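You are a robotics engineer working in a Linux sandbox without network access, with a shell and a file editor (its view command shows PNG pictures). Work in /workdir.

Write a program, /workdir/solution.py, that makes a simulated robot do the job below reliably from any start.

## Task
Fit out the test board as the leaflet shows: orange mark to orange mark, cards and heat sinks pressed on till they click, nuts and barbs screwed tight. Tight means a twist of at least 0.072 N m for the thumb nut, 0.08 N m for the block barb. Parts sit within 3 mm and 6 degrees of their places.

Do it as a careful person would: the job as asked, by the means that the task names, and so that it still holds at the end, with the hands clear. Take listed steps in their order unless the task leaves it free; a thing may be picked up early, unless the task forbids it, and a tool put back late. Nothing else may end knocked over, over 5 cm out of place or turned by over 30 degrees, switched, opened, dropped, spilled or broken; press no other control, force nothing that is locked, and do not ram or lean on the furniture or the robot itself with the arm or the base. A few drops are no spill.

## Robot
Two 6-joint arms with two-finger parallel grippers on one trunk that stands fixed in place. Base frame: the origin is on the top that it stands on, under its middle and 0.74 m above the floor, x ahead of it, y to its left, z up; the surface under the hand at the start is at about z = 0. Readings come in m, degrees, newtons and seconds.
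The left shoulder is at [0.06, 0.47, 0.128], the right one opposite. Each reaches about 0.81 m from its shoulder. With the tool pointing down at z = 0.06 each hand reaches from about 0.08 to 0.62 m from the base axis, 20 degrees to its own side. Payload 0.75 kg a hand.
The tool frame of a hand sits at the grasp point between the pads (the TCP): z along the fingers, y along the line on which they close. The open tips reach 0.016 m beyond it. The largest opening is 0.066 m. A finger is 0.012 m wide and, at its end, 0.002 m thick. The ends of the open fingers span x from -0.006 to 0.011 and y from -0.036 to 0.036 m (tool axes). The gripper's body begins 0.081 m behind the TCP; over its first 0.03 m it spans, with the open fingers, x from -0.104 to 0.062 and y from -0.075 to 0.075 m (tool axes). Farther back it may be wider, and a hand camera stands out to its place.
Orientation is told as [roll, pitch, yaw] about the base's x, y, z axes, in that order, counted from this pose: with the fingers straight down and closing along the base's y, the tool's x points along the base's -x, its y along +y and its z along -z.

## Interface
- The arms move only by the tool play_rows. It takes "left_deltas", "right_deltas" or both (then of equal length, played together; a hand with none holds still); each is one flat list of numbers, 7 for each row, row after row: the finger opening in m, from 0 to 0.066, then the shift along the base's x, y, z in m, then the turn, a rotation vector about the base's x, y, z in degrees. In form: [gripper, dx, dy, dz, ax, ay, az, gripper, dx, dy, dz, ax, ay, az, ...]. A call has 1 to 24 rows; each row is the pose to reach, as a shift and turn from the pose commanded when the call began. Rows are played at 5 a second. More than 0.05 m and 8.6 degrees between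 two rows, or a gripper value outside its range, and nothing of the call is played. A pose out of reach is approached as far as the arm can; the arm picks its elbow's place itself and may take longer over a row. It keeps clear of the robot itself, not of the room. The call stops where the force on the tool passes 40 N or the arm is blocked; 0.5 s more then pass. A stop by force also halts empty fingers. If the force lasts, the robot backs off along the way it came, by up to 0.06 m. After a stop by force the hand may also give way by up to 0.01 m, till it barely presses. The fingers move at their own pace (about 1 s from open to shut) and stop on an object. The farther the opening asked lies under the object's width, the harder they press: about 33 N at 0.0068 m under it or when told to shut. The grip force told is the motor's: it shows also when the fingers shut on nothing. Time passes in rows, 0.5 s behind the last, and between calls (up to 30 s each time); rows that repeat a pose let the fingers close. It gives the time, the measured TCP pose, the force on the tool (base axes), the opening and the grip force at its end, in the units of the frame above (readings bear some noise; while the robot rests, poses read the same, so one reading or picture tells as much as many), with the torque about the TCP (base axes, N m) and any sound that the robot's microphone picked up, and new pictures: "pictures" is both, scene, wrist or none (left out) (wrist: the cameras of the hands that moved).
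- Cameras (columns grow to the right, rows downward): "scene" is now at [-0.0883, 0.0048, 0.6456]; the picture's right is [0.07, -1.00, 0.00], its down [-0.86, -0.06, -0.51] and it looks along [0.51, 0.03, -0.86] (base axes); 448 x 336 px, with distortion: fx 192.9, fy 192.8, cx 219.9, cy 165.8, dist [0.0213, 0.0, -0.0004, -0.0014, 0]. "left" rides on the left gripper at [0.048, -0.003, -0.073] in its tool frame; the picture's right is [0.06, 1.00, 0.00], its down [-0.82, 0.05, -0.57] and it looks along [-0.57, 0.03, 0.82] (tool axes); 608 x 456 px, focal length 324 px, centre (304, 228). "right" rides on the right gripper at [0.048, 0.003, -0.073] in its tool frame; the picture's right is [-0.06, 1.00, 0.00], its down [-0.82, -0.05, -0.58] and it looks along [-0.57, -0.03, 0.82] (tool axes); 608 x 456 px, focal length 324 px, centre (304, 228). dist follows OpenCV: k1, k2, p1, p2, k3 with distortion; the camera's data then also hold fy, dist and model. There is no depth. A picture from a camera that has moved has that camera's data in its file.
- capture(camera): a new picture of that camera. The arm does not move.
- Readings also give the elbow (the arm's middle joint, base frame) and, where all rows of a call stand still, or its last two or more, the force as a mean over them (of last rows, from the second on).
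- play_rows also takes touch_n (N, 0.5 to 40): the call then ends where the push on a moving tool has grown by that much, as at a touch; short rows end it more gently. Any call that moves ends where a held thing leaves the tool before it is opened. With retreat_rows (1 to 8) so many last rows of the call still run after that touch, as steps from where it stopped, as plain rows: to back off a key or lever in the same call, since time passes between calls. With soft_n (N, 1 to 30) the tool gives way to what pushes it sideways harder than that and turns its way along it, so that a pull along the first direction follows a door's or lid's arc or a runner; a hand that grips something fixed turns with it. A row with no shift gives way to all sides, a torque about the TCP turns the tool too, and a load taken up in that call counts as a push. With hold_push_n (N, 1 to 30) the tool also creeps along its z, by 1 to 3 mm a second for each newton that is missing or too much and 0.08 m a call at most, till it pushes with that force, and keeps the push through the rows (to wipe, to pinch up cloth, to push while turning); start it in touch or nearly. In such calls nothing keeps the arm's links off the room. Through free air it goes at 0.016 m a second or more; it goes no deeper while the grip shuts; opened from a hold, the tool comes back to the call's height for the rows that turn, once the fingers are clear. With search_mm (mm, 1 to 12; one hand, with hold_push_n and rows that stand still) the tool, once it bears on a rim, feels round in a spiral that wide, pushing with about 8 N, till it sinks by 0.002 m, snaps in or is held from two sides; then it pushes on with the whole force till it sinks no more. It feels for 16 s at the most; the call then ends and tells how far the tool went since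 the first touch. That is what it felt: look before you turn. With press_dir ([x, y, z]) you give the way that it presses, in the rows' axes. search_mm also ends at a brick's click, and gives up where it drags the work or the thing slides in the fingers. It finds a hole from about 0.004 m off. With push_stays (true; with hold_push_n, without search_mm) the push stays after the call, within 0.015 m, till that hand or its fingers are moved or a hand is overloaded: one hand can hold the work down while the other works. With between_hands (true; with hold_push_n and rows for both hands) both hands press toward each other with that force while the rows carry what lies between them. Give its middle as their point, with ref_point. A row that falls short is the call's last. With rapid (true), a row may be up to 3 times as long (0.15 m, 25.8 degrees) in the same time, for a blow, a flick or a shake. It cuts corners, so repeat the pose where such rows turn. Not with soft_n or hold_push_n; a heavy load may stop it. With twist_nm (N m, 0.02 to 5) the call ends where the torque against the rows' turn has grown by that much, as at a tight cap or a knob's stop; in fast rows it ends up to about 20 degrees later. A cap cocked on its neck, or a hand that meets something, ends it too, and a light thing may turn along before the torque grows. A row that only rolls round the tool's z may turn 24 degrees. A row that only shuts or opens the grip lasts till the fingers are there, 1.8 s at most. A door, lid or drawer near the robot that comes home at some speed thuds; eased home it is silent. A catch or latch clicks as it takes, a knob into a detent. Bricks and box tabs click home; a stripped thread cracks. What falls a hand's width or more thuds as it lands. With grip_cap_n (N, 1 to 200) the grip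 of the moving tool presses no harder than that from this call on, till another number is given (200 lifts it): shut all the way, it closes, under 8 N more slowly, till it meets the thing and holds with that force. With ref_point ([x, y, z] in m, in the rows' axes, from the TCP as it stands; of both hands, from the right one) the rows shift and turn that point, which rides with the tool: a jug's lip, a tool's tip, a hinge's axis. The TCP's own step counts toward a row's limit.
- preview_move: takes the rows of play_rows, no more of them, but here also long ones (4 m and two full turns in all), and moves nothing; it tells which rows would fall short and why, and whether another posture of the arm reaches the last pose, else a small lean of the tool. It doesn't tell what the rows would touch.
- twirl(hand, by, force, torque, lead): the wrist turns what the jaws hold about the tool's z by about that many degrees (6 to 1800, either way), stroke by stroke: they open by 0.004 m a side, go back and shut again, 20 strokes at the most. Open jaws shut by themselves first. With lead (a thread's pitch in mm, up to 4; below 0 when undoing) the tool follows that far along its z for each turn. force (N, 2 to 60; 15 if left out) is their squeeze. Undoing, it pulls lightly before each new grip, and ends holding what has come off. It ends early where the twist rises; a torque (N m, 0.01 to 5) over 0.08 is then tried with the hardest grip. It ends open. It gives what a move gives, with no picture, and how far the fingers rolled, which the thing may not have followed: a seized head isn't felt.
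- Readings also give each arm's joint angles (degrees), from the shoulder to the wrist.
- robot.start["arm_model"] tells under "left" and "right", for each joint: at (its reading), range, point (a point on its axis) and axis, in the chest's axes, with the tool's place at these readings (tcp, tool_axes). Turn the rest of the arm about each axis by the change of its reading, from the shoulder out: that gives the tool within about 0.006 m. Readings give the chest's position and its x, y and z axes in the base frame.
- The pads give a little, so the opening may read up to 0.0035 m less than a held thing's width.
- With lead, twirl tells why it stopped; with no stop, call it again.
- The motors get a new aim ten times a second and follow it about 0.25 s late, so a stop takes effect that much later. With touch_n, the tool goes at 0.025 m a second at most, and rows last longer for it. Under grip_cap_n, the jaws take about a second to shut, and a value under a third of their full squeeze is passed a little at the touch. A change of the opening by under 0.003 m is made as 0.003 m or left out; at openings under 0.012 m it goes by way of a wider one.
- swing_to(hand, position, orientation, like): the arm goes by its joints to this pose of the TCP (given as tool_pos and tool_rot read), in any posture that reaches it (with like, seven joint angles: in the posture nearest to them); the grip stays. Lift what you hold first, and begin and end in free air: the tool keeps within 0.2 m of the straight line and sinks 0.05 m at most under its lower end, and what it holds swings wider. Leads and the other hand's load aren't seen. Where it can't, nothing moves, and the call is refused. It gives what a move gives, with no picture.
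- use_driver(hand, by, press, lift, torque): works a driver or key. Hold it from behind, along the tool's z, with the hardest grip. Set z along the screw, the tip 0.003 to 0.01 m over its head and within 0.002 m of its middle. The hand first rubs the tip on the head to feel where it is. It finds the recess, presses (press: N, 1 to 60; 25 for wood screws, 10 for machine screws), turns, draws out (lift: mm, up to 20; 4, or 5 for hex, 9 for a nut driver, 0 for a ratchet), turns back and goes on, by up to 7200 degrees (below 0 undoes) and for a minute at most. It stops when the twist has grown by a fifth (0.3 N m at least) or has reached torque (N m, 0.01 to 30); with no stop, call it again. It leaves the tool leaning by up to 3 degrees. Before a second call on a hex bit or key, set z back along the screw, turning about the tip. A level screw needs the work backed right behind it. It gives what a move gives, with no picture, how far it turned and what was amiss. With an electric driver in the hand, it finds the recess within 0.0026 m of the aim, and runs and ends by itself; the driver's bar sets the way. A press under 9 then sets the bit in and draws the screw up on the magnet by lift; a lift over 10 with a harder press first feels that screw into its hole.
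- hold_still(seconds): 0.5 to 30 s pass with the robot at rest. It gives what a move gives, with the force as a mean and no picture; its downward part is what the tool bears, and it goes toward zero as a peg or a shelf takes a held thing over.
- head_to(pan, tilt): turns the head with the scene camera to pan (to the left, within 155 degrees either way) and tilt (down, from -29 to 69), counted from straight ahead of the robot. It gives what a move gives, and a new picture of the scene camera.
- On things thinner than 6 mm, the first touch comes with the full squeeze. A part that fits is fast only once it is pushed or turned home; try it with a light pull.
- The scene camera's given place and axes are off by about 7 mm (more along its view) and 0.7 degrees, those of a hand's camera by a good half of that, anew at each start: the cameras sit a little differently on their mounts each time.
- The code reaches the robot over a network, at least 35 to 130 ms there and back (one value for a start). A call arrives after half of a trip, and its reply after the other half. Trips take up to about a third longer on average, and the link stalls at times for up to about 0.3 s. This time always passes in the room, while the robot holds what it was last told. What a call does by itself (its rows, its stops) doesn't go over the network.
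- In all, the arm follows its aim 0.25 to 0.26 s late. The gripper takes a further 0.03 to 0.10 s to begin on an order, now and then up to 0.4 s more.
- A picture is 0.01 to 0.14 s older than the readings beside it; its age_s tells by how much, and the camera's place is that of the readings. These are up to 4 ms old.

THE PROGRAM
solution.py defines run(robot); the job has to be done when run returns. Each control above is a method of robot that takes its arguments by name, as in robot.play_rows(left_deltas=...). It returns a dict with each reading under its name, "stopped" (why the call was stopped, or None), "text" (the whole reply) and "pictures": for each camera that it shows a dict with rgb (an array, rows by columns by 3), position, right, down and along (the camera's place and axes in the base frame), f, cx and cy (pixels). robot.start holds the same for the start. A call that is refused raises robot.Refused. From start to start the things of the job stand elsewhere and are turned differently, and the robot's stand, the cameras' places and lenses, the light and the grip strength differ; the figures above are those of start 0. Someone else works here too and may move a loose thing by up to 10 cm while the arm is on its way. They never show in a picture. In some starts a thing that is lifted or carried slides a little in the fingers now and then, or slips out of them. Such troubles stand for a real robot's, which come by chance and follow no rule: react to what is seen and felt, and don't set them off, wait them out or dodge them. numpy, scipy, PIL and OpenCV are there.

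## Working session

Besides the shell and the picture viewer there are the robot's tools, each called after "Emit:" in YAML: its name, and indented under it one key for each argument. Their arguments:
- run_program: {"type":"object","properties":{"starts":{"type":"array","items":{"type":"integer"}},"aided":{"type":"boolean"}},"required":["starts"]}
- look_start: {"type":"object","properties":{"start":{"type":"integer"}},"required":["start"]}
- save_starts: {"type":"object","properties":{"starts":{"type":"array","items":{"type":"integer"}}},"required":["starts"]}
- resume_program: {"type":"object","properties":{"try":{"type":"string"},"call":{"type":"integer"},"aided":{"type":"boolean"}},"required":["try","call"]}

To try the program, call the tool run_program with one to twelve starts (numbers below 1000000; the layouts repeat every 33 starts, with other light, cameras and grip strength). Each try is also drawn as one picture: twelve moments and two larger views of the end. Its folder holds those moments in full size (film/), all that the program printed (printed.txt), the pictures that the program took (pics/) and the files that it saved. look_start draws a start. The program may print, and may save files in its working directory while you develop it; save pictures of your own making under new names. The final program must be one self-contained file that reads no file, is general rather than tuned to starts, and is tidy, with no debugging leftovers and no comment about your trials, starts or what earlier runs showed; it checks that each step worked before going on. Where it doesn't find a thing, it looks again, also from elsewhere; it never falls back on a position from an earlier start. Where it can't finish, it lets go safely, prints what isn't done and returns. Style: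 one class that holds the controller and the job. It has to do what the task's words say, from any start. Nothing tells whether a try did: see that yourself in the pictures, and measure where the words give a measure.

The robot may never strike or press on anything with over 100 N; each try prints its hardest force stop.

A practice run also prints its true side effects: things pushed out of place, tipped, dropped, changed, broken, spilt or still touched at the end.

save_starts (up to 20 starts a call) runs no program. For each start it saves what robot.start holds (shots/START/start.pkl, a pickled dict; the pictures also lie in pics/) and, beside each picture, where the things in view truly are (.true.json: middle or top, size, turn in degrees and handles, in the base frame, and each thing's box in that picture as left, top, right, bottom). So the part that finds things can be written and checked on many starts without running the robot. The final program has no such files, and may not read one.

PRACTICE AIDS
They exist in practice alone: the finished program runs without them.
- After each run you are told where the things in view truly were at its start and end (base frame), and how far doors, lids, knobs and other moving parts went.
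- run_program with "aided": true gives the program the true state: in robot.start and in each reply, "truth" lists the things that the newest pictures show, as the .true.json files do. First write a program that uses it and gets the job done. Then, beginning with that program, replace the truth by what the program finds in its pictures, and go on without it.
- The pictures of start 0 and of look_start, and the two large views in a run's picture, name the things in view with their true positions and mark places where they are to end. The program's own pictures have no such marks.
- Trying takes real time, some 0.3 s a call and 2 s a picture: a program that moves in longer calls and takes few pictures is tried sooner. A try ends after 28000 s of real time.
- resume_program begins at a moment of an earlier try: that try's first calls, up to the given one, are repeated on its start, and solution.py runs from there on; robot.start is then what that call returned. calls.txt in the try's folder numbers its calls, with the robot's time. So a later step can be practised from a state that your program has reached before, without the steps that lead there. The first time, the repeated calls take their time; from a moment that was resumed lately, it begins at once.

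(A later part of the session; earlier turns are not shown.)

```bash
cd /workdir; cat src/80_handle.py; cat /tmp/a.py
```

```text
    # -------------------------------------------------------------------------- taking and putting down

    def opening_at(self, arm, tool, width, part):
        """How far the fingers can open around a part, with the tool there."""
        wide = min(width + PLAY[1], 66)
        roomy = self.is_free(arm, joints_for(arm, tool)[None], 0, wide, part, alone=True)[0]
        return wide if roomy else min(width + PLAY[0], 66)

    def holds(self, arm):
        return arm.load is not None and -4 < arm.width - arm.grasp.width < 2.5

    def make_do(self, arm):
        """Where the shut fingers have their part by another width than they should, takes that as a hold to carry it by."""
        if not self.holds(arm) and arm.opening == 0 and arm.width > 2:
            arm.grasp = Record(tool=arm.grasp.tool, width=arm.width + 1, fits=False)

    def holder(self, part):
        return next((arm for arm in self.arms if arm.load is part), None)

    def held_pose(self, arm):
        return self.tool(arm) @ arm.grip

    def shut(self, arm, squeeze):
        self.set_fingers(arm, 0, grip_cap_n=squeeze)
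        self.play(arm, [arm.q], touches=True)

    def take(self, arm, part, grasp):
        """Takes a part from where it rests, or from the other hand."""
        kind, tool, giver = part.kind, part.pose @ grasp.start, self.other(arm)
        opening, self.sought = self.opening_at(arm, tool, grasp.span, part), tool
        self.set_fingers(arm, opening, grip_cap_n=200)
        self.travel(arm, joints_for(arm, backed(tool, STAND_OFF)), rest=2)
        view = self.look(arm)
        doubt = doubt_along(view.pose[:3, 3] - part.seen[:3, 3], 0.25, 1, 30 / kind.radius)
        seen, _, share = fit_edges(self.sights_of(part, [view]), part.seen, doubt)
        self.note('stand-off', part, gap(seen, part.seen), share)
        if share < 0.5 * part.share:
            raise Setback(f'the {kind.name} is not where it was')
        tool = frame((seen[:3, 3] - part.seen[:3, 3]) * (1, 1, giver.load is part)) @ tool
        self.slide(arm, backed(tool, 0.8 * STAND_OFF), backed(tool, 4), speed=12, rest=2)
        self.slide(arm, tool, speed=4, rest=2)
        self.note('arrived', part, gap(tool, self.tool(arm)))
        for bar, tries in ((9, 1), (4, 5)):
            if length(gap(tool, self.tool(arm))[:3]) > bar:
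                raise Setback(f'the fingers do not get around the {kind.name}')
            self.settle(arm, tool, frame(TIP * Z), np.r_[1.1, 1.1, min(kind.half[2] / 5, 1), [2 * DEG] * 3], tries)
        miss = gap(invert(self.tool(arm)) @ tool, UPRIGHT) * (1, 0, 1, 0, 1, 0)
        self.note('settled', part, gap(tool, self.tool(arm)))
        self.shut(arm, kind.squeeze)
        arm.load, arm.grasp, arm.grip, arm.share = part, grasp, nudged(UPRIGHT, miss) @ invert(grasp.tool), 0
        self.note('closed', part, arm.width - grasp.width, arm.squeeze)
        if grasp.start is not grasp.tool:
            self.make_do(arm)
        if not self.holds(arm):
            arm.load = None
            self.set_fingers(arm, opening)
            raise Setback(f'the fingers missed the {kind.name}')
        if giver.load is part:
            self.let_go(giver)
        else:
            self.slide(arm, raised(self.tool(arm), LIFT), speed=8, rest=2)
        self.check_grip(arm)

    def call_witness(self, arm):
        """Has the other hand's camera look at the part that the arm holds from the side. Gives that arm if it got there."""
        other, kind, pose, now = self.other(arm), arm.load.kind, self.held_pose(arm), arm.q
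        if other.load is not None or not kind.folds:
            return None
        q = self.camera_at(other, pose[:3, 3], 1.6, np.array([130, 210]) + 0.7 * kind.radius, 2000, 130)
        for arm.q in joints_for(arm, np.array([raised(self.tool(arm), height) for height in (-35, 0, 25)])):
            q = q[within_range(other, q, 2 * DEG) & self.is_free(other, q, 4, 66)]
        arm.q, eyes = now, (true_tool(other, q) @ mount_frame(other))[:, :3, 3]
        hidden = sum(hidden_by(model, (invert(T) @ pose)[:3, 3], carry(invert(T), eyes)) for model, T in self.bodies(arm)[2:])
        rays, side = eyes - pose[:3, 3], pose[:3, np.argmin(kind.half)] if len(kind.homes) else self.tool(arm)[:3, 1]
        costs = hidden + length(rays) / 400 + 0.1 * np.abs(q - other.q).max(1) - np.abs(unit(rays) @ side)
        return next((other for goal in q[np.argsort(costs)[:4]] if self.reaches(other, goal)), None)

    def check_grip(self, arm, witness=None):
        """Finds where the part lies in the hand, from the hand's own picture and that of a witness."""
        own, beside = self.look(arm), witness and self.look(witness)
        if not self.holds(arm):
            raise Setback(f'the {arm.load.kind.name} has slipped out')
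        grip, share = self.grip_in(arm, own, beside)
        self.note('grip', arm.load, gap(grip, arm.grip), share, gap(grip, invert(arm.grasp.tool)), bool(beside))
        arm.grip, arm.share = grip, share

    def grip_in(self, arm, own, beside):
        """The held part's frame in the tool's, and how well the pictures bear it out. It may have slid or swung."""
        kind, width, back = arm.load.kind, arm.grasp.width, invert(own.tool)
        views = [Record(rgb=view.rgb, f=view.f, centre=view.centre, pose=back @ view.pose,
                        blockers=[(model, back @ T) for model, T in view.blockers + self.furniture()[:1]])
                 for view in (own, beside) if view]
        views[0].blockers[:2] = hand_bodies(UPRIGHT, width)[:2]

        def score(poses, fine):
            edges, tints = likeness(kind.model, poses, views, fine)
            return edges + 0.5 * tints

        def fitted(start, doubt):
            grip, _, share = fit_edges([(kind.model, view, view.blockers) for view in views], start, doubt)
            return Record(grip=grip, share=share, value=share + score(grip[None], 1)[0])

        down, roll = -back[:3, 2] * (1, 0, 1), 18 * bool(beside and not arm.grasp.fits)
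        ray = views[0].pose[:3, 3] - arm.grip[:3, 3]
        loose = doubt_of(1.5, 3) if beside else doubt_along(ray, 0.1 if arm.share else 0.25, 0.7, (1, 2, 1))
        best = fitted(arm.grip, loose)
        if arm.share and not beside and length(gap(best.grip, arm.grip)[:3]) > 0.7:
            best = fitted(arm.grip, doubt_along(down, 2, 0.2, (1, 2, 1)))
            if max(gap(best.grip, grip)[:3] @ down for grip in (arm.grip, invert(arm.grasp.tool))) < -0.8:
                best = fitted(arm.grip, doubt_of(0.1, 0.5))
        if beside or not len(kind.homes):
            spread = np.r_[np.array([1, 0.3, 1]) * (2.5 if beside else 0.7), np.radians([1 + roll, 9, 1 + roll / 4])]
            draws, pads = self.random.normal(size=(4000 + 2000 * roll, 7)), frame((PAD_MIDDLE, 0, TIP - 5))
            steps = draws[:, :6] * spread + (1.5 + 3 * draws[:, 6:]) * np.r_[down, 0, 0, 0]
            poses = nudged(pads, steps) @ invert(pads) @ arm.grip
            poses = climb(score, poses[np.argsort(-score(poses, 0))[:10]], 0.3 * spread, self.random)[0]
            moved = max((fitted(pose, loose) for pose in poses[:5]), key=lambda fit: fit.value)
            self.note('  other', None, gap(moved.grip, best.grip), moved.value, best.value, moved.share, best.share)
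            if moved.value > best.value + 0.04 and moved.share > (0.9 * best.share if beside else 1.15 * best.share + 0.04):
                best = moved
        return best.grip, best.share

    def let_go(self, arm):
        """Opens the fingers and draws the hand back."""
        self.relax(arm)
        part, tool = arm.load, self.tool(arm)
        opening = self.opening_at(arm, tool, arm.grasp.width, part)
        part.pose, arm.load = self.held_pose(arm), None
        self.set_fingers(arm, opening)
        self.relax(arm)
        self.slide(arm, backed(tool, STAND_OFF), speed=10, rest=2)

    def put_down(self, arm, pose):
        part, self.sought = arm.load, pose @ invert(arm.grip)
        self.travel(arm, joints_for(arm, raised(self.sought, LIFT)), rest=2)
        self.check_grip(arm)
        tool = pose @ invert(arm.grip)
        self.slide(arm, raised(tool, 15), raised(tool, 4), speed=12, rest=2)
        self.slide(arm, raised(tool, -2.5), speed=3, rest=2, touches=True)
        self.note('put', part, gap(self.held_pose(arm), pose))
        self.let_go(arm)
        part.pose = pose

    def can_pass(self, arm, pose, grasp):
        """Whether the other hand can take the held part at that pose with that grasp, and this one draw back then."""
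        part, taker, now, clear = arm.load, self.other(arm), arm.q, True
        given, taken = pose @ invert(arm.grip), pose @ grasp.tool
        for arm.q in joints_for(arm, np.array([backed(given, STAND_OFF), given])):
            clear &= self.is_free(taker, joints_for(taker, np.array([taken, backed(taken, STAND_OFF)])), 0,
                                  grasp.width + PLAY[1], part).all()
        arm.q = now
        return clear

    def hand_over(self, arm, places, costs):
        """Takes the part to the best meeting place (costs: places x the other hand's grasps) that suits both hands.

        The other hand takes it over there, unless it has shifted too far on the way."""
        part = arm.load
        for place, number in np.transpose(np.unravel_index(np.argsort(costs, None)[:200], costs.shape)):
            grasp = part.kind.grasps[number]
            if np.isfinite(costs[place, number]) and self.can_pass(arm, places[place], grasp):
                self.travel(arm, joints_for(arm, places[place] @ invert(arm.grip)), rest=2)
                self.check_grip(arm, self.call_witness(arm))
                part.pose = part.seen = self.held_pose(arm)
                part.share = 0.4
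                if self.can_pass(arm, part.pose, grasp):
                    self.take(self.other(arm), part, grasp)
                return
        raise Setback(f'the hands cannot pass the {part.kind.name}')

    def move_on(self, arm, plan, direct):
        """Takes the held part to its seat if direct and if the grip allows that, else to the best stop on the way."""
        part, kind, width = arm.load, arm.load.kind, arm.grasp.width
        seats, to_tool = self.free_seats(kind), invert(arm.grip)
        poses = kind.seats[seats, None] @ spins_of(kind)
        costs = self.reach_costs(arm, raised(poses, 1) @ to_tool, width, part, kind.entry + 25)
        if kind.way == 'screw':
            costs += np.abs(joints_for(arm, poses @ to_tool)[..., 5] + 0.9 * STROKE)
        if direct and arm.grasp.fits and np.isfinite(costs).any():
            seat, spin = np.unravel_index(np.argmin(costs), costs.shape)
            return self.fit(arm, seats[seat], poses[seat, spin])
        plan = plan if len(plan.table) else self.plan(part, True)
        cost, pose = self.table_stops(arm, part, arm.grip, width, plan)
        in_air = self.air_stops(arm, part, arm.grip, width, plan)
        if in_air.min() < cost:
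            return self.hand_over(arm, plan.air, in_air)
        if pose is None:
            places = self.table_places(part, frame(axes=(DOWN @ arm.grip)[None, :3, :3]))
            pose = self.table_stops(arm, part, arm.grip, width, Record(table=places, from_table=np.zeros(len(places))))[1]
        if pose is None:
            raise Setback(f'there is no place for the {kind.name}')
        return self.put_down(arm, pose)

    def pushes(self, arm, part, shift):
        """The cost and the frame at which the shut fingertips best begin to push a resting part by the shift."""
        way, draw, count = unit(shift), self.random.uniform, 1500
        points = carry(part.pose, part.kind.outline)
        low, middle, high = points[:, 2].min(), part.pose[:3, 3], points[:, 2].max()
        tips = middle + way * (((points - middle) @ way).min() + draw(-10, 2, (count, 1)))
        tips[:, 2] = draw(low + 2, high - 2, count)
        axes = facing(np.c_[self.random.normal(0, 0.6, (count, 2)), -np.ones(count)], about(Z, draw(0, 7, count))[:, :3, 1], tips)
        tools, model = axes @ frame((-PAD_MIDDLE, 0, -TIP)), [(part.kind.model, part.pose)]
        fingers = carry(tools, hand_points(0)[0][hand_points(0)[1] < 2])
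        tools = tools[~touching(fingers, 1.2, model).any(1) & touching(fingers + 7 * way, 0, model).any(1)]
        costs = (tools[:, 2, 3] + TIP * tools[:, 2, 2] - low) / (high - low) + tools[:, 2, 2]
        for share in (0, 0.5, 1) * bool(len(tools)):
            costs += self.reach_costs(arm, frame(share * (shift + 4 * way)) @ tools, -PLAY[0], part, LIFT)
        return (costs.min(), tools[np.argmin(costs)]) if len(tools) else (np.inf, None)

    def shove(self, part):
        """Pushes a part that no grasp gets at to a place where one does."""
        kind, ground, options = part.kind, self.ground(part), []
        shifts = about(Z, np.arange(24) * np.pi / 12)[:, None, :3, 0] * np.arange(8, 65, 8)[:, None]
        poses = dropped(kind, (frame(shifts) @ part.pose).reshape(-1, 4, 4), ground).reshape(24, -1, 4, 4)
        clear = np.logical_and.accumulate(poses[..., 2, 3] < part.pose[2, 3] + 1.5, 1) & (length(shifts) > 10)
        shifts, poses = shifts[clear], poses[clear]
        gains = self.grasp_costs(part, poses, LIFT).min((0, 2)) + length(shifts) / 60 if len(poses) else []
        for k in np.argsort(gains)[:min(np.isfinite(gains).sum(), 20)]:
            for arm in self.free_arms():
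                cost, tool = self.pushes(arm, part, shifts[k])
                options.append((cost + gains[k], arm, tool, k))
        cost, arm, tool, k = min(options, key=lambda option: option[0], default=[np.inf] * 4)
        self.note('shove', part, cost, len(poses), np.isfinite(gains).sum())
        if not np.isfinite(cost):
            raise Setback(f'no grasp gets the {kind.name} fitted')
        self.sought = tool
        self.set_fingers(arm, 0)
        self.travel(arm, joints_for(arm, backed(tool, STAND_OFF)), rest=2)
        self.look(arm)
        self.slide(arm, backed(tool, 0.8 * STAND_OFF), backed(tool, 4), tool, speed=6, rest=2)
        self.settle(arm, tool, frame(TIP * Z), np.r_[1.1, 1.1, 1.1, [3 * DEG] * 3])
        self.slide(arm, frame(shifts[k] + 4 * unit(shifts[k])) @ tool, speed=3, rest=2)
        part.pose = poses[k]
        self.slide(arm, backed(self.tool(arm), STAND_OFF), speed=8, rest=2)

    def pick_up(self, part, aside):
        """Takes a resting part in the way that gets it fitted best. Gives the plan for that, or None if there is no way."""
        kind, place = part.kind, part.pose[:3, 3]
        cost, arm, grasp, plan = self.best_grasp(part, aside)
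        near = joints_for(arm, part.pose @ grasp.start) if np.isfinite(cost) else None
        if not self.examine(part, self.nearest_arms(place) if near is None else [arm, self.other(arm)], near):
            self.note('not found', part)
            self.parts, self.missed_at = [other for other in self.parts if other is not part], place
            raise Setback(f'the {kind.name} is not where it was')
        if part.kind is not kind:
            raise Setback(f'that is a {part.kind.name}, not a {kind.name}')
        cost, arm, grasp, plan = self.best_grasp(part, aside)
        self.note('examined', part, part.share, gap(part.seen, part.pose), cost, arm.name)
        if not np.isfinite(cost):
            return None
        self.take(arm, part, grasp)
        return plan
from tools import *
print(len(PALM_POINTS),len(hand_points(30)[0]))
for run,n,name in (('028_start48',539,'mounting spring'),('028_start41',1340,'block barb'),('028_start53',1028,'thumb nut')):
    j=revive(run); p=max([p for p in j.parts if p.kind.name==name and p.seat is None],key=lambda p:p.failures)
    j.note=lambda *a:print('   ',a[0],a[2:])
    for _ in range(2):
        t=time.process_time(); c,arm,g,plan=j.best_grasp(p,False); print(run,c,arm.name,gname(p.kind,g),'%.1fs'%(time.process_time()-t))
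    class Stop(Exception): pass
    def sf(arm,o): print('   would push with',arm.name,j.sought[:3,3].round(),j.sought[:3,2].round(2),'part',p.pose[:3,3].round()); raise Stop
    j.set_fingers=sf; t=time.process_time()
    try: j.shove(p)
    except (Stop,Setback) as e: print('   ',e,'%.1fs'%(time.process_time()-t))
```

```bash
cd /workdir; cat src/70_find.py src/75_plan.py
```

```text
    # -------------------------------------------------------------------------- finding the parts

    def find_leaflet(self, views):
        def score(poses, fine):
            return likeness(LEAFLET, poses, views, fine)[0]

        seeds = grid(np.arange(300, 345, 5), np.arange(-80, 105, 5), np.radians([-4, -2, 0, 2, 4]))
        poses = frame(seeds * (1, 1, 0)) @ about(Z, seeds[:, 2])
        poses, values = climb(score, poses[np.argsort(-score(poses, 0))[:8]], (3, 3, 0, 0, 0, DEG), self.random)
        if values[0] > 0.2:
            self.leaflet = poses[0]

    def ground(self, ignored=None):
        """The height map of what a part can lie on."""
        heights = np.zeros(MAP_SHAPE, np.int16)
        for model, T in self.furniture() + self.resting(ignored):
            heap(heights, model, T)
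        return heights

    def candidates(self, kind, views, poses, count, known=(), sharp=False):
        """The best fits to the pictures that grow out of the poses and the known ones, best first."""
        def score(poses, fine):
            edges, tints = likeness(kind.model, poses, views, fine or sharp)
            return edges + 0.5 * tints + 0.25 * at_home(kind, poses)

        poses = poses[poses[:, 2, 3] < 70]
        poses = np.vstack([distinct(kind, poses, score(poses, 0), count), np.reshape(known, (-1, 4, 4))])
        if not len(poses):
            return []
        sway = min(8 / kind.radius, 0.25)
        poses = climb(score, poses, (2.5, 2.5, 1.5, sway / 2, sway / 2, sway), self.random, 4)[0]
        poses = np.vstack([poses[:count], poses[0] @ kind.twins])
        poses, values = climb(score, poses, (1.5, 1.5, 1.5, sway / 2, sway / 2, sway / 2), self.random, 5)
        poses = right_way_up(kind, poses)
        return [Record(kind=kind, pose=pose, score=value, seat=None, failures=0) for pose, value in zip(poses, values)]

    def missing(self, kind):
        return max(len(kind.seats) - sum(part.kind is kind for part in self.parts), 0)

    def loose_parts(self):
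        return [part for part in self.parts if part.seat is None]

    def unexplained(self, views, bare_board=True, ignored=None):
        """Copies of the views with all that is known masked. bare_board: nothing loose is expected on the board."""
        fixtures, others = self.furniture()[:2], self.furniture()[2:]
        bodies = self.resting(ignored) + [(PCB, UPRIGHT)] * bare_board
        return [masked(masked(view, others, rim=8), bodies, fixtures) for view in views]

    def is_new(self, part, blanks):
        """Whether a candidate is neither a known part nor one of the blanks, which have proved to be none."""
        taken = [T[:3, 3] for _, T in self.resting()] + [place for kind, place in blanks if kind is part.kind]
        return not (touching(carry(part.pose, part.kind.outline), -1.5, self.resting()).any()
                    or (length(np.reshape(taken, (-1, 3)) - part.pose[:3, 3]) < 11).any())

    def identify(self, views, region, bare_board):
        """Adds the missing parts that the pictures show in the region. Gives the candidates that need a closer look."""
        ground, views, doubtful = self.ground(), self.unexplained(views, bare_board), []
        for kind in filter(self.missing, LARGE_KINDS):
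            poses = dropped(kind, poses_on_edges(kind, views, region), ground, True)
            for part in self.candidates(kind, views, poses, 8 + len(kind.homes), kind.homes):
                if part.score > 0.4 and self.missing(kind) and self.is_new(part, self.blanks):
                    if part.score < 0.68:
                        doubtful.append(part)
                        break
                    self.parts.append(part)
                    views = [masked(view, [(kind.model, part.pose)]) for view in views]
        if doubtful or not any(map(self.missing, SMALL_KINDS)):
            return doubtful
        views, found = [masked(view, [(RACK, UPRIGHT)] * bare_board) for view in views], []
        for place, strength in list(zip(*knots_in(views, region)))[:10 + 2 * sum(map(self.missing, SMALL_KINDS))]:
            near = [view for view in views if unhidden(view, np.r_[place, 10][None], ())[0]]
            rivals = [part for kind in SMALL_KINDS for part in self.candidates(
                kind, near, dropped(kind, poses_around(kind, place, 0.75 * kind.radius), ground), 3)[:1]]
            if len(rivals) > 1:
                second, best = sorted(rivals, key=lambda part: part.score)[-2:]
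                sure = best.score > max(0.68, second.score + 0.06) and strength > 0.68
                found.append((best.score + strength + 0.3 * bool(self.missing(best.kind)), sure, best))
        for _, sure, part in sorted(found, key=lambda entry: -entry[0]):
            if self.is_new(part, self.blanks):
                (self.parts if sure and self.missing(part.kind) else doubtful).append(part)
        return doubtful[:2 * sum(map(self.missing, SMALL_KINDS))]

    def look_closely(self, part, arms, near=None):
        """Two pictures of a part from near by and from different sides, by the first of the arms that gets them."""
        spot, views, heights = part.pose[:3, 3], [], self.heights(part)[0]
        for arm in arms:
            q = self.camera_at(arm, spot, 0.6, np.array([125, 175]) + part.kind.radius, 900, 150)
            q = q[within_range(arm, q, 2 * DEG) & self.is_free(arm, q, 3, 66, alone=True)]
            rays = (true_tool(arm, q) @ mount_frame(arm))[:, :3, 3] - spot
            line = spot + rays * np.linspace(0.08, 0.9, 30)[:, None, None]
            costs = (np.abs(q - (arm.q if near is None else near)).max(1) + 2 * (1 - unit(rays)[:, 2]) + length(rays) / 100
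                     + 0.5 * np.minimum((line[..., 2] < height_at(heights, line)).sum(0), 6))
            for _ in range(min(len(q), 5)):
                best = np.argmin(costs)
                views += filter(None, [self.visit(arm, q[best])])
                if len(views) > 1:
                    return views
                costs += 8 * np.maximum(0.6 - length(unit(rays) - unit(rays[best])), 0)
        return views

    def nearest_arms(self, place):
        return sorted(self.free_arms(), key=lambda arm: length(arm.shoulder[:2, 3] - place[:2]))

    def sights_of(self, part, views):
        """The part in each picture, with all that may hide it."""
        bodies = [(model, T) for model, T in self.resting(part)
                  if length(T[:3, 3] - part.pose[:3, 3]) < 60 + part.kind.radius + length(model.corners).max()]
        return [(part.kind.model, view, view.blockers + bodies + self.furniture()[:2]) for view in views]

    def best_fit(self, part, kind, views, rest):
        """The exact pose at which a part of that kind, near the part's noted place, best suits close pictures."""
        place, ground = part.pose[:2, 3], self.ground(part)
        sights, fits = [(kind.model, *sight[1:]) for sight in self.sights_of(part, views)], []
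        flat, loose = doubt_of((2, 2, 0.5), (0.15, 0.15, 8)), doubt_of(2, 200 / kind.radius)

        def attempt(start, doubt, reaches=(6, 3, 2, 2)):
            seen, _, share = fit_edges(sights, start, doubt, reaches=reaches)
            edges, tints = likeness(kind.model, seen[None], rest, 1)
            pose, home = dropped(kind, seen[None], ground)[0], at_home(kind, seen[None])[0]
            adrift = abs(np.clip(pose[2, 3] - seen[2, 3], -6, 20)) * (not home)
            value = share + 0.5 * edges[0] + 0.25 * (tints[0] + home) + 0.04 * (doubt is flat) - 0.03 * max(adrift - 2, 0)
            fits.append(Record(kind=kind, seen=seen, pose=pose if doubt is flat and adrift < 2 else seen, share=share,
                               doubt=doubt, value=value))

        def both_ways(pose):
            free, straight = levelled(kind, pose)
            attempt(dropped(kind, straight[None], ground)[0], flat)
            under = height_at(ground, carry(free, grid(*np.linspace(-1.1, 1.1, 25) * kind.half[:, None])))
            if np.ptp(under) > 2 and not at_home(kind, free[None])[0]:
                attempt(free, loose)

        def best():
            return max(fits, key=lambda fit: fit.value, default=Record(value=0, share=0))

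        poses = poses_on_edges(kind, rest, place + [[-24], [24]], 6000) if kind.folds else poses_around(kind, place, 18)
        homes = kind.homes[length(kind.homes[:, :2, 3] - place) < 15]
        poses = dropped(kind, poses, ground, kind.folds > 0)
        found = self.candidates(kind, rest, poses, 8, [part.pose, *homes], not kind.folds)
        for option in found:
            if option.score > found[0].score - 0.15:
                both_ways(option.pose)
        if not kind.folds:
            edges, tints = likeness(kind.model, poses, rest, 2)
            for pose in distinct(kind, poses, edges + 0.25 * tints, 8, 8):
                both_ways(pose)
        for steps in ((2.5, 5, 9), (1.5, 2.7, 4)) * bool(fits):
            start = best()
            for way in start.seen[:3, np.argsort(np.abs(start.seen[2, :3]))[:2]].T:
                for step in (*steps, *np.negative(steps)):
                    attempt(frame(step * way) @ start.seen, start.doubt, (3, 2, 2))
        return best()

    def locate(self, part, views):
        """Notes a part's exact pose, and for a small one its kind, from close pictures. Tells whether it is there."""
        rest = self.unexplained(views, False, part)
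        fits = [self.best_fit(part, kind, views, rest) for kind in rivals_of(part.kind)]
        best = max(fits, key=lambda fit: fit.value)
        part.fits = fits  # dev
        trusted = not part.failures and any(part is known for known in self.parts)
        bar = 0.7 + 0.15 * at_home(best.kind, best.seen[None])[0] - max(0.13 * (best.kind is BARB), 0.07 * trusted)
        if best.share < 0.17 or best.value < bar:
            return False
        part.pose, part.seen = right_way_up(best.kind, np.array([best.pose, best.seen]))
        part.kind, part.share = best.kind, best.share
        return True

    def examine(self, part, arms, near=None):
        """Takes new pictures of a part and locates it in them. Tells whether it is still there."""
        return self.locate(part, self.look_closely(part, arms, near))

    def take_stock(self, views, region, bare_board):
        """Looks over the region, and closer where in doubt, till no part is missing or no candidate is left."""
        for attempt in range(6):
            self.furnish(75 if self.missing(LARGE_KINDS[0]) else 32)
            if attempt == 0:
                self.survey(views, region, 2)
            if self.leaflet is None:
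                self.find_leaflet(views)
            doubtful = self.identify(views, region, bare_board)
            self.furnish(75 if self.missing(LARGE_KINDS[0]) else 32)
            for part in doubtful:
                place, rivals = part.pose[:3, 3], rivals_of(part.kind)
                if any(map(self.missing, rivals)) and self.is_new(part, self.blanks):
                    real = self.examine(part, self.nearest_arms(place)) and self.is_new(part, [])
                    self.note('doubtful', part, real)
                    self.parts += [part] * real
                    self.blanks += [(kind, place) for kind in rivals if not real]
            if not (doubtful and any(map(self.missing, KINDS))):
                break
        self.furnish()

    def search(self, kind):
        """Looks for a missing part: around the place where one has just been missed, then all over the table."""
        places, self.missed_at = [self.missed_at] * (self.missed_at is not None), None
        stages = [(np.clip(place[:2] + [[-135], [135]], *TABLE), False) for place in places] + [(TABLE, True), (TABLE, False)]
        for stages_left, (region, bare_board) in enumerate(stages, 1 - len(stages)):
            self.blanks *= bool(stages_left)
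            for arm in self.arms:
                self.park(arm)
            self.take_stock([], region, bare_board)
            if not self.missing(kind):
                return

    # -------------------------------------------------------------------------- choosing grasps

    def reach_costs(self, arm, tools, widths, part, rise):
        """What it costs to have the hand at each of the tool frames around the part; infinite where it can't.

        The hand must also get to stand back from there, and to rise by that much. Frames cost more near the ends of
        the joints' ranges, with the elbow almost stretched, and near to those at which something has gone wrong."""
        shape, tools = tools.shape[:-2], tools.reshape(-1, 4, 4)
        widths, q = np.broadcast_to(widths, shape).ravel(), joints_for(arm, tools)
        rows = np.flatnonzero(within_range(arm, q) & (carry(tools, PALM.corners)[..., 2].min(1) > 5))
        ends = np.repeat(q[None], 3, 0)
        if len(rows):
            ends[1:, rows] = joints_for(arm, backed(tools[rows], STAND_OFF)), joints_for(arm, raised(tools[rows], rise))
        rows, costs = rows[within_range(arm, ends[:, rows], 0.3 * DEG).all(0)], np.full(len(q), np.inf)
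        for width in np.unique(widths[rows]):
            own = rows[widths[rows] == width]
            for end, play, cost in ((0, PLAY[0], np.inf), (1, PLAY[0], 0.6), (0, PLAY[1], 0.0)):
                own = own[self.is_free(arm, ends[end, own], 0, min(width + play, 66), part, alone=True)]
                costs[own] = cost
        slack = np.abs(ends[..., None, :] - JOINT_RANGE[arm.name]).min(2) / DEG
        costs += 0.4 * (np.maximum(1 - slack[0] / (15, 15, 15, 20, 15, 40), 0) ** 2).sum(1)
        costs += np.maximum(2.5 - slack.min((0, 2)), 0) + np.maximum(1.85 - q[:, 2] / (29 * DEG), 0) ** 2
        for mishap in self.mishaps:
            costs += 1.5 * (length(carry(tools, HAND_MARKS) - carry(mishap, HAND_MARKS)).mean(1) < 22)
        return costs.reshape(shape)

    def grasp_costs(self, part, poses, rise):
        """The costs of all grasps at each of the part's poses (arms x poses x grasps)."""
        kind = part.kind
        return kind.cost + np.array([self.reach_costs(arm, poses[:, None] @ kind.tool, kind.width, part, rise)
                                     for arm in self.arms])

    def free_seats(self, kind):
        taken = [part.seat for part in self.parts if part.kind is kind]
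        return [seat for seat in range(len(kind.seats)) if seat not in taken]

    def table_places(self, part, rests):
        """Poses in which the part can be put down on the bare table, half of them within reach of both arms."""
        kind, heights = part.kind, self.heights(part)[0]
        count = np.clip(15000 // len(kind.grasps), 80, 400)
        room = cv2.distanceTransform(np.uint8(heights <= heights.min()), cv2.DIST_L2, 3)
        spots = np.c_[self.random.uniform(*TABLE, (20000, 2)), np.zeros(20000)]
        spots = spots[room.take(cell_of(spots)) > kind.radius + 12]
        shared = np.max([length(spots - arm.shoulder[:3, 3]) for arm in self.arms], 0)
        spots = np.vstack([self.random.choice(spots[np.argsort(shared)[:960]], count), spots[length(spots) < 420][:count]])
        rests = rests[self.random.choice(len(rests), len(spots)) * (self.random.random(len(spots)) < 0.4)]
        rests = rests @ spins_of(kind)[self.random.integers(kind.folds or 1, size=len(spots))]
        return on_table(kind, frame(spots) @ about(Z, self.random.uniform(0, 2 * np.pi, len(spots))) @ rests)

    def meeting_places(self, count):
        """Poses in the air between the arms at which one can hand a part to the other."""
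        spots = carry(self.base, self.random.uniform((190, -70, 170), (400, 70, 330), (count, 3)))
        return frame(spots, Rotation.from_quat(self.random.normal(size=(count, 4))).as_matrix())

    def hands_agree(self, kind, first, width):
        """Which of a kind's grasps leave room for another hand that holds the part with the first."""
        bodies = hand_bodies(first, width + PLAY[1])
        points = np.array([hand_points(width + PLAY[1])[0] for width in kind.width])
        places = carry(kind.tool, points)
        return ~touching(places, 6 + 6 * (points[..., 2] < -40), bodies).any(1)

    def plan(self, part, thorough, aside=False):
        """What it costs to get the part fitted from each grasp of each arm, and from each stop on the way.

        thorough: with stops at all. aside: the part is to be put down on the table in any case."""
        kind = part.kind
        seats = (kind.seats[self.free_seats(kind), None] @ spins_of(kind)[:kind.folds or 1]).reshape(-1, 4, 4)
        final = np.where(kind.fits, self.grasp_costs(part, seats, kind.entry + 25).min(1), np.inf)
        plan = Record(held=final, table=np.zeros((0, 4, 4)), air=np.zeros((0, 4, 4)))
        if not (thorough or aside):
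            return plan
        plan.table = self.table_places(part, kind.rests)
        at_rest = self.grasp_costs(part, plan.table, LIFT)
        if kind.radius > 50:
            plan.air = self.meeting_places(900)
            in_air = self.grasp_costs(part, plan.air, 0)
            clash = np.where([self.hands_agree(kind, *grasp) for grasp in zip(kind.tool, kind.width)], 0, np.inf)
        for _ in range(3):
            plan.from_table = STOP_COST + (at_rest + plan.held[:, None]).min((0, 2))
            held = (at_rest + plan.from_table[:, None]).min(1)
            if len(plan.air):
                plan.from_air = STOP_COST + in_air + plan.held[:, None]
                onward = np.array([(plan.from_air[::-1] + row).min(2) for row in clash]).transpose(1, 2, 0)
                held = np.minimum(held, (in_air + onward).min(1))
            plan.held = np.minimum(final, held)
        if aside:
            plan.from_table, plan.air = np.minimum(plan.from_table, 20), plan.air[:0]
            plan.held = (at_rest + plan.from_table[:, None]).min(1)
        return plan

    def choose_grasp(self, part, plan):
        """The best of the listed grasps of a resting part: its cost, the arm and the grasp."""
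        costs = self.grasp_costs(part, part.pose[None], LIFT)[:, 0] + plan.held
        costs += self.random.uniform(0, 0.02, costs.shape)
        side, number = np.unravel_index(np.argmin(costs), costs.shape)
        return costs[side, number], self.arms[side], part.kind.grasps[number]

    def table_stops(self, arm, part, grip, width, plan):
        """The cost and the pose at which the hand best lets go of the part at one of the plan's places on the table.

        Where the hand would get too low, it sets the part down tilted or drops it a little."""
        righting = unit(np.cross((plan.table @ invert(grip))[:, :3, 2], -Z))
        best = np.inf, None
        for degrees, height, cost in ((0, 0, 0), (7, 0, 1.5), (0, 3, 2), (12, 2, 4), (20, 3, 9)):
            if cost + plan.from_table.min() < best[0]:
                poses = nudged(plan.table, np.c_[0 * righting, degrees * DEG * righting])
                poses = raised(on_table(part.kind, poses), height)
                costs = cost + np.minimum(plan.from_table, 20) + self.reach_costs(arm, poses @ invert(grip), width, part, LIFT)
                best = min(best, (costs.min(), poses[np.argmin(costs)]), key=lambda stop: stop[0])
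        return best

    def air_stops(self, arm, part, grip, width, plan):
        """What it costs to pass the part on, at each of the plan's places in the air and to each grasp."""
        if not len(plan.air):
            return np.full((1, 1), np.inf)
        costs = self.reach_costs(arm, plan.air @ invert(grip), width, part, 0)[:, None] + plan.from_air[int(arm is self.arms[0])]
        return np.where(self.hands_agree(part.kind, invert(grip), width), costs, np.inf)

    def improvise(self, part, plan):
        """Grasps for a part that the listed ones don't get at, each with its cost and its arm."""
        kind, found = part.kind, []
        numbers, tools, starts, skews = stray_grasps(kind, self.random, 60000)
        steep = np.flatnonzero(((part.pose @ starts)[:, 2, 2] < -0.3) & (skews < 45 * DEG))
        for arm in self.arms:
            rows = steep[within_range(arm, joints_for(arm, part.pose @ starts[steep]))][:3000]
            for rim in (-2.5, 2):
                ends = between_fingers(kind, tools[rows], rim)
                rows = rows[(np.abs(ends * [[-1], [1]] - kind.width[numbers[rows]] / 2) < 0.8).all(0)]
            low, high = between_fingers(kind, starts[rows], 2)
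            centred, spans = starts[rows] @ frame(np.outer(low + high, Y) / 2), 2 * np.ceil((high - low) / 2)
            costs = 4 + skews[rows] / (4 * DEG) + length(carry(invert(tools[rows]), kind.bulk[None])[:, 0, ::2] - (3, 10)) / 15
            costs += 2 * self.reach_costs(arm, part.pose @ centred, spans, part, LIFT) + np.where(spans > 61, np.inf, 0)
            for k in np.argsort(costs)[:min(np.isfinite(costs).sum(), 5)]:
                grasp = Record(tool=tools[rows[k]], start=centred[k], width=kind.width[numbers[rows[k]]], span=spans[k], fits=False)
                if not touching(carry(grasp.start, hand_points(grasp.span + 2)[0]), 0, [(kind.model, UPRIGHT)]).any():
                    hold = arm, part, invert(grasp.tool), grasp.width, plan
                    found.append((costs[k] + min(self.table_stops(*hold)[0], self.air_stops(*hold).min(), 25), arm, grasp))
        return found

    def best_grasp(self, part, aside):
        """The cost, the arm and the grasp by which a resting part is best taken, and the plan for what follows."""
        for thorough in (False, True):
            plan = self.plan(part, thorough, aside)
            best = self.choose_grasp(part, plan)
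            if best[0] < STOP_COST or aside:
                break
        for bar in (6, 12, 20, 30):
            if len(plan.table) and best[0] > plan.from_table.min() + bar:
                best = min([best, *self.improvise(part, plan)], key=lambda option: option[0])
        return *best, plan
```

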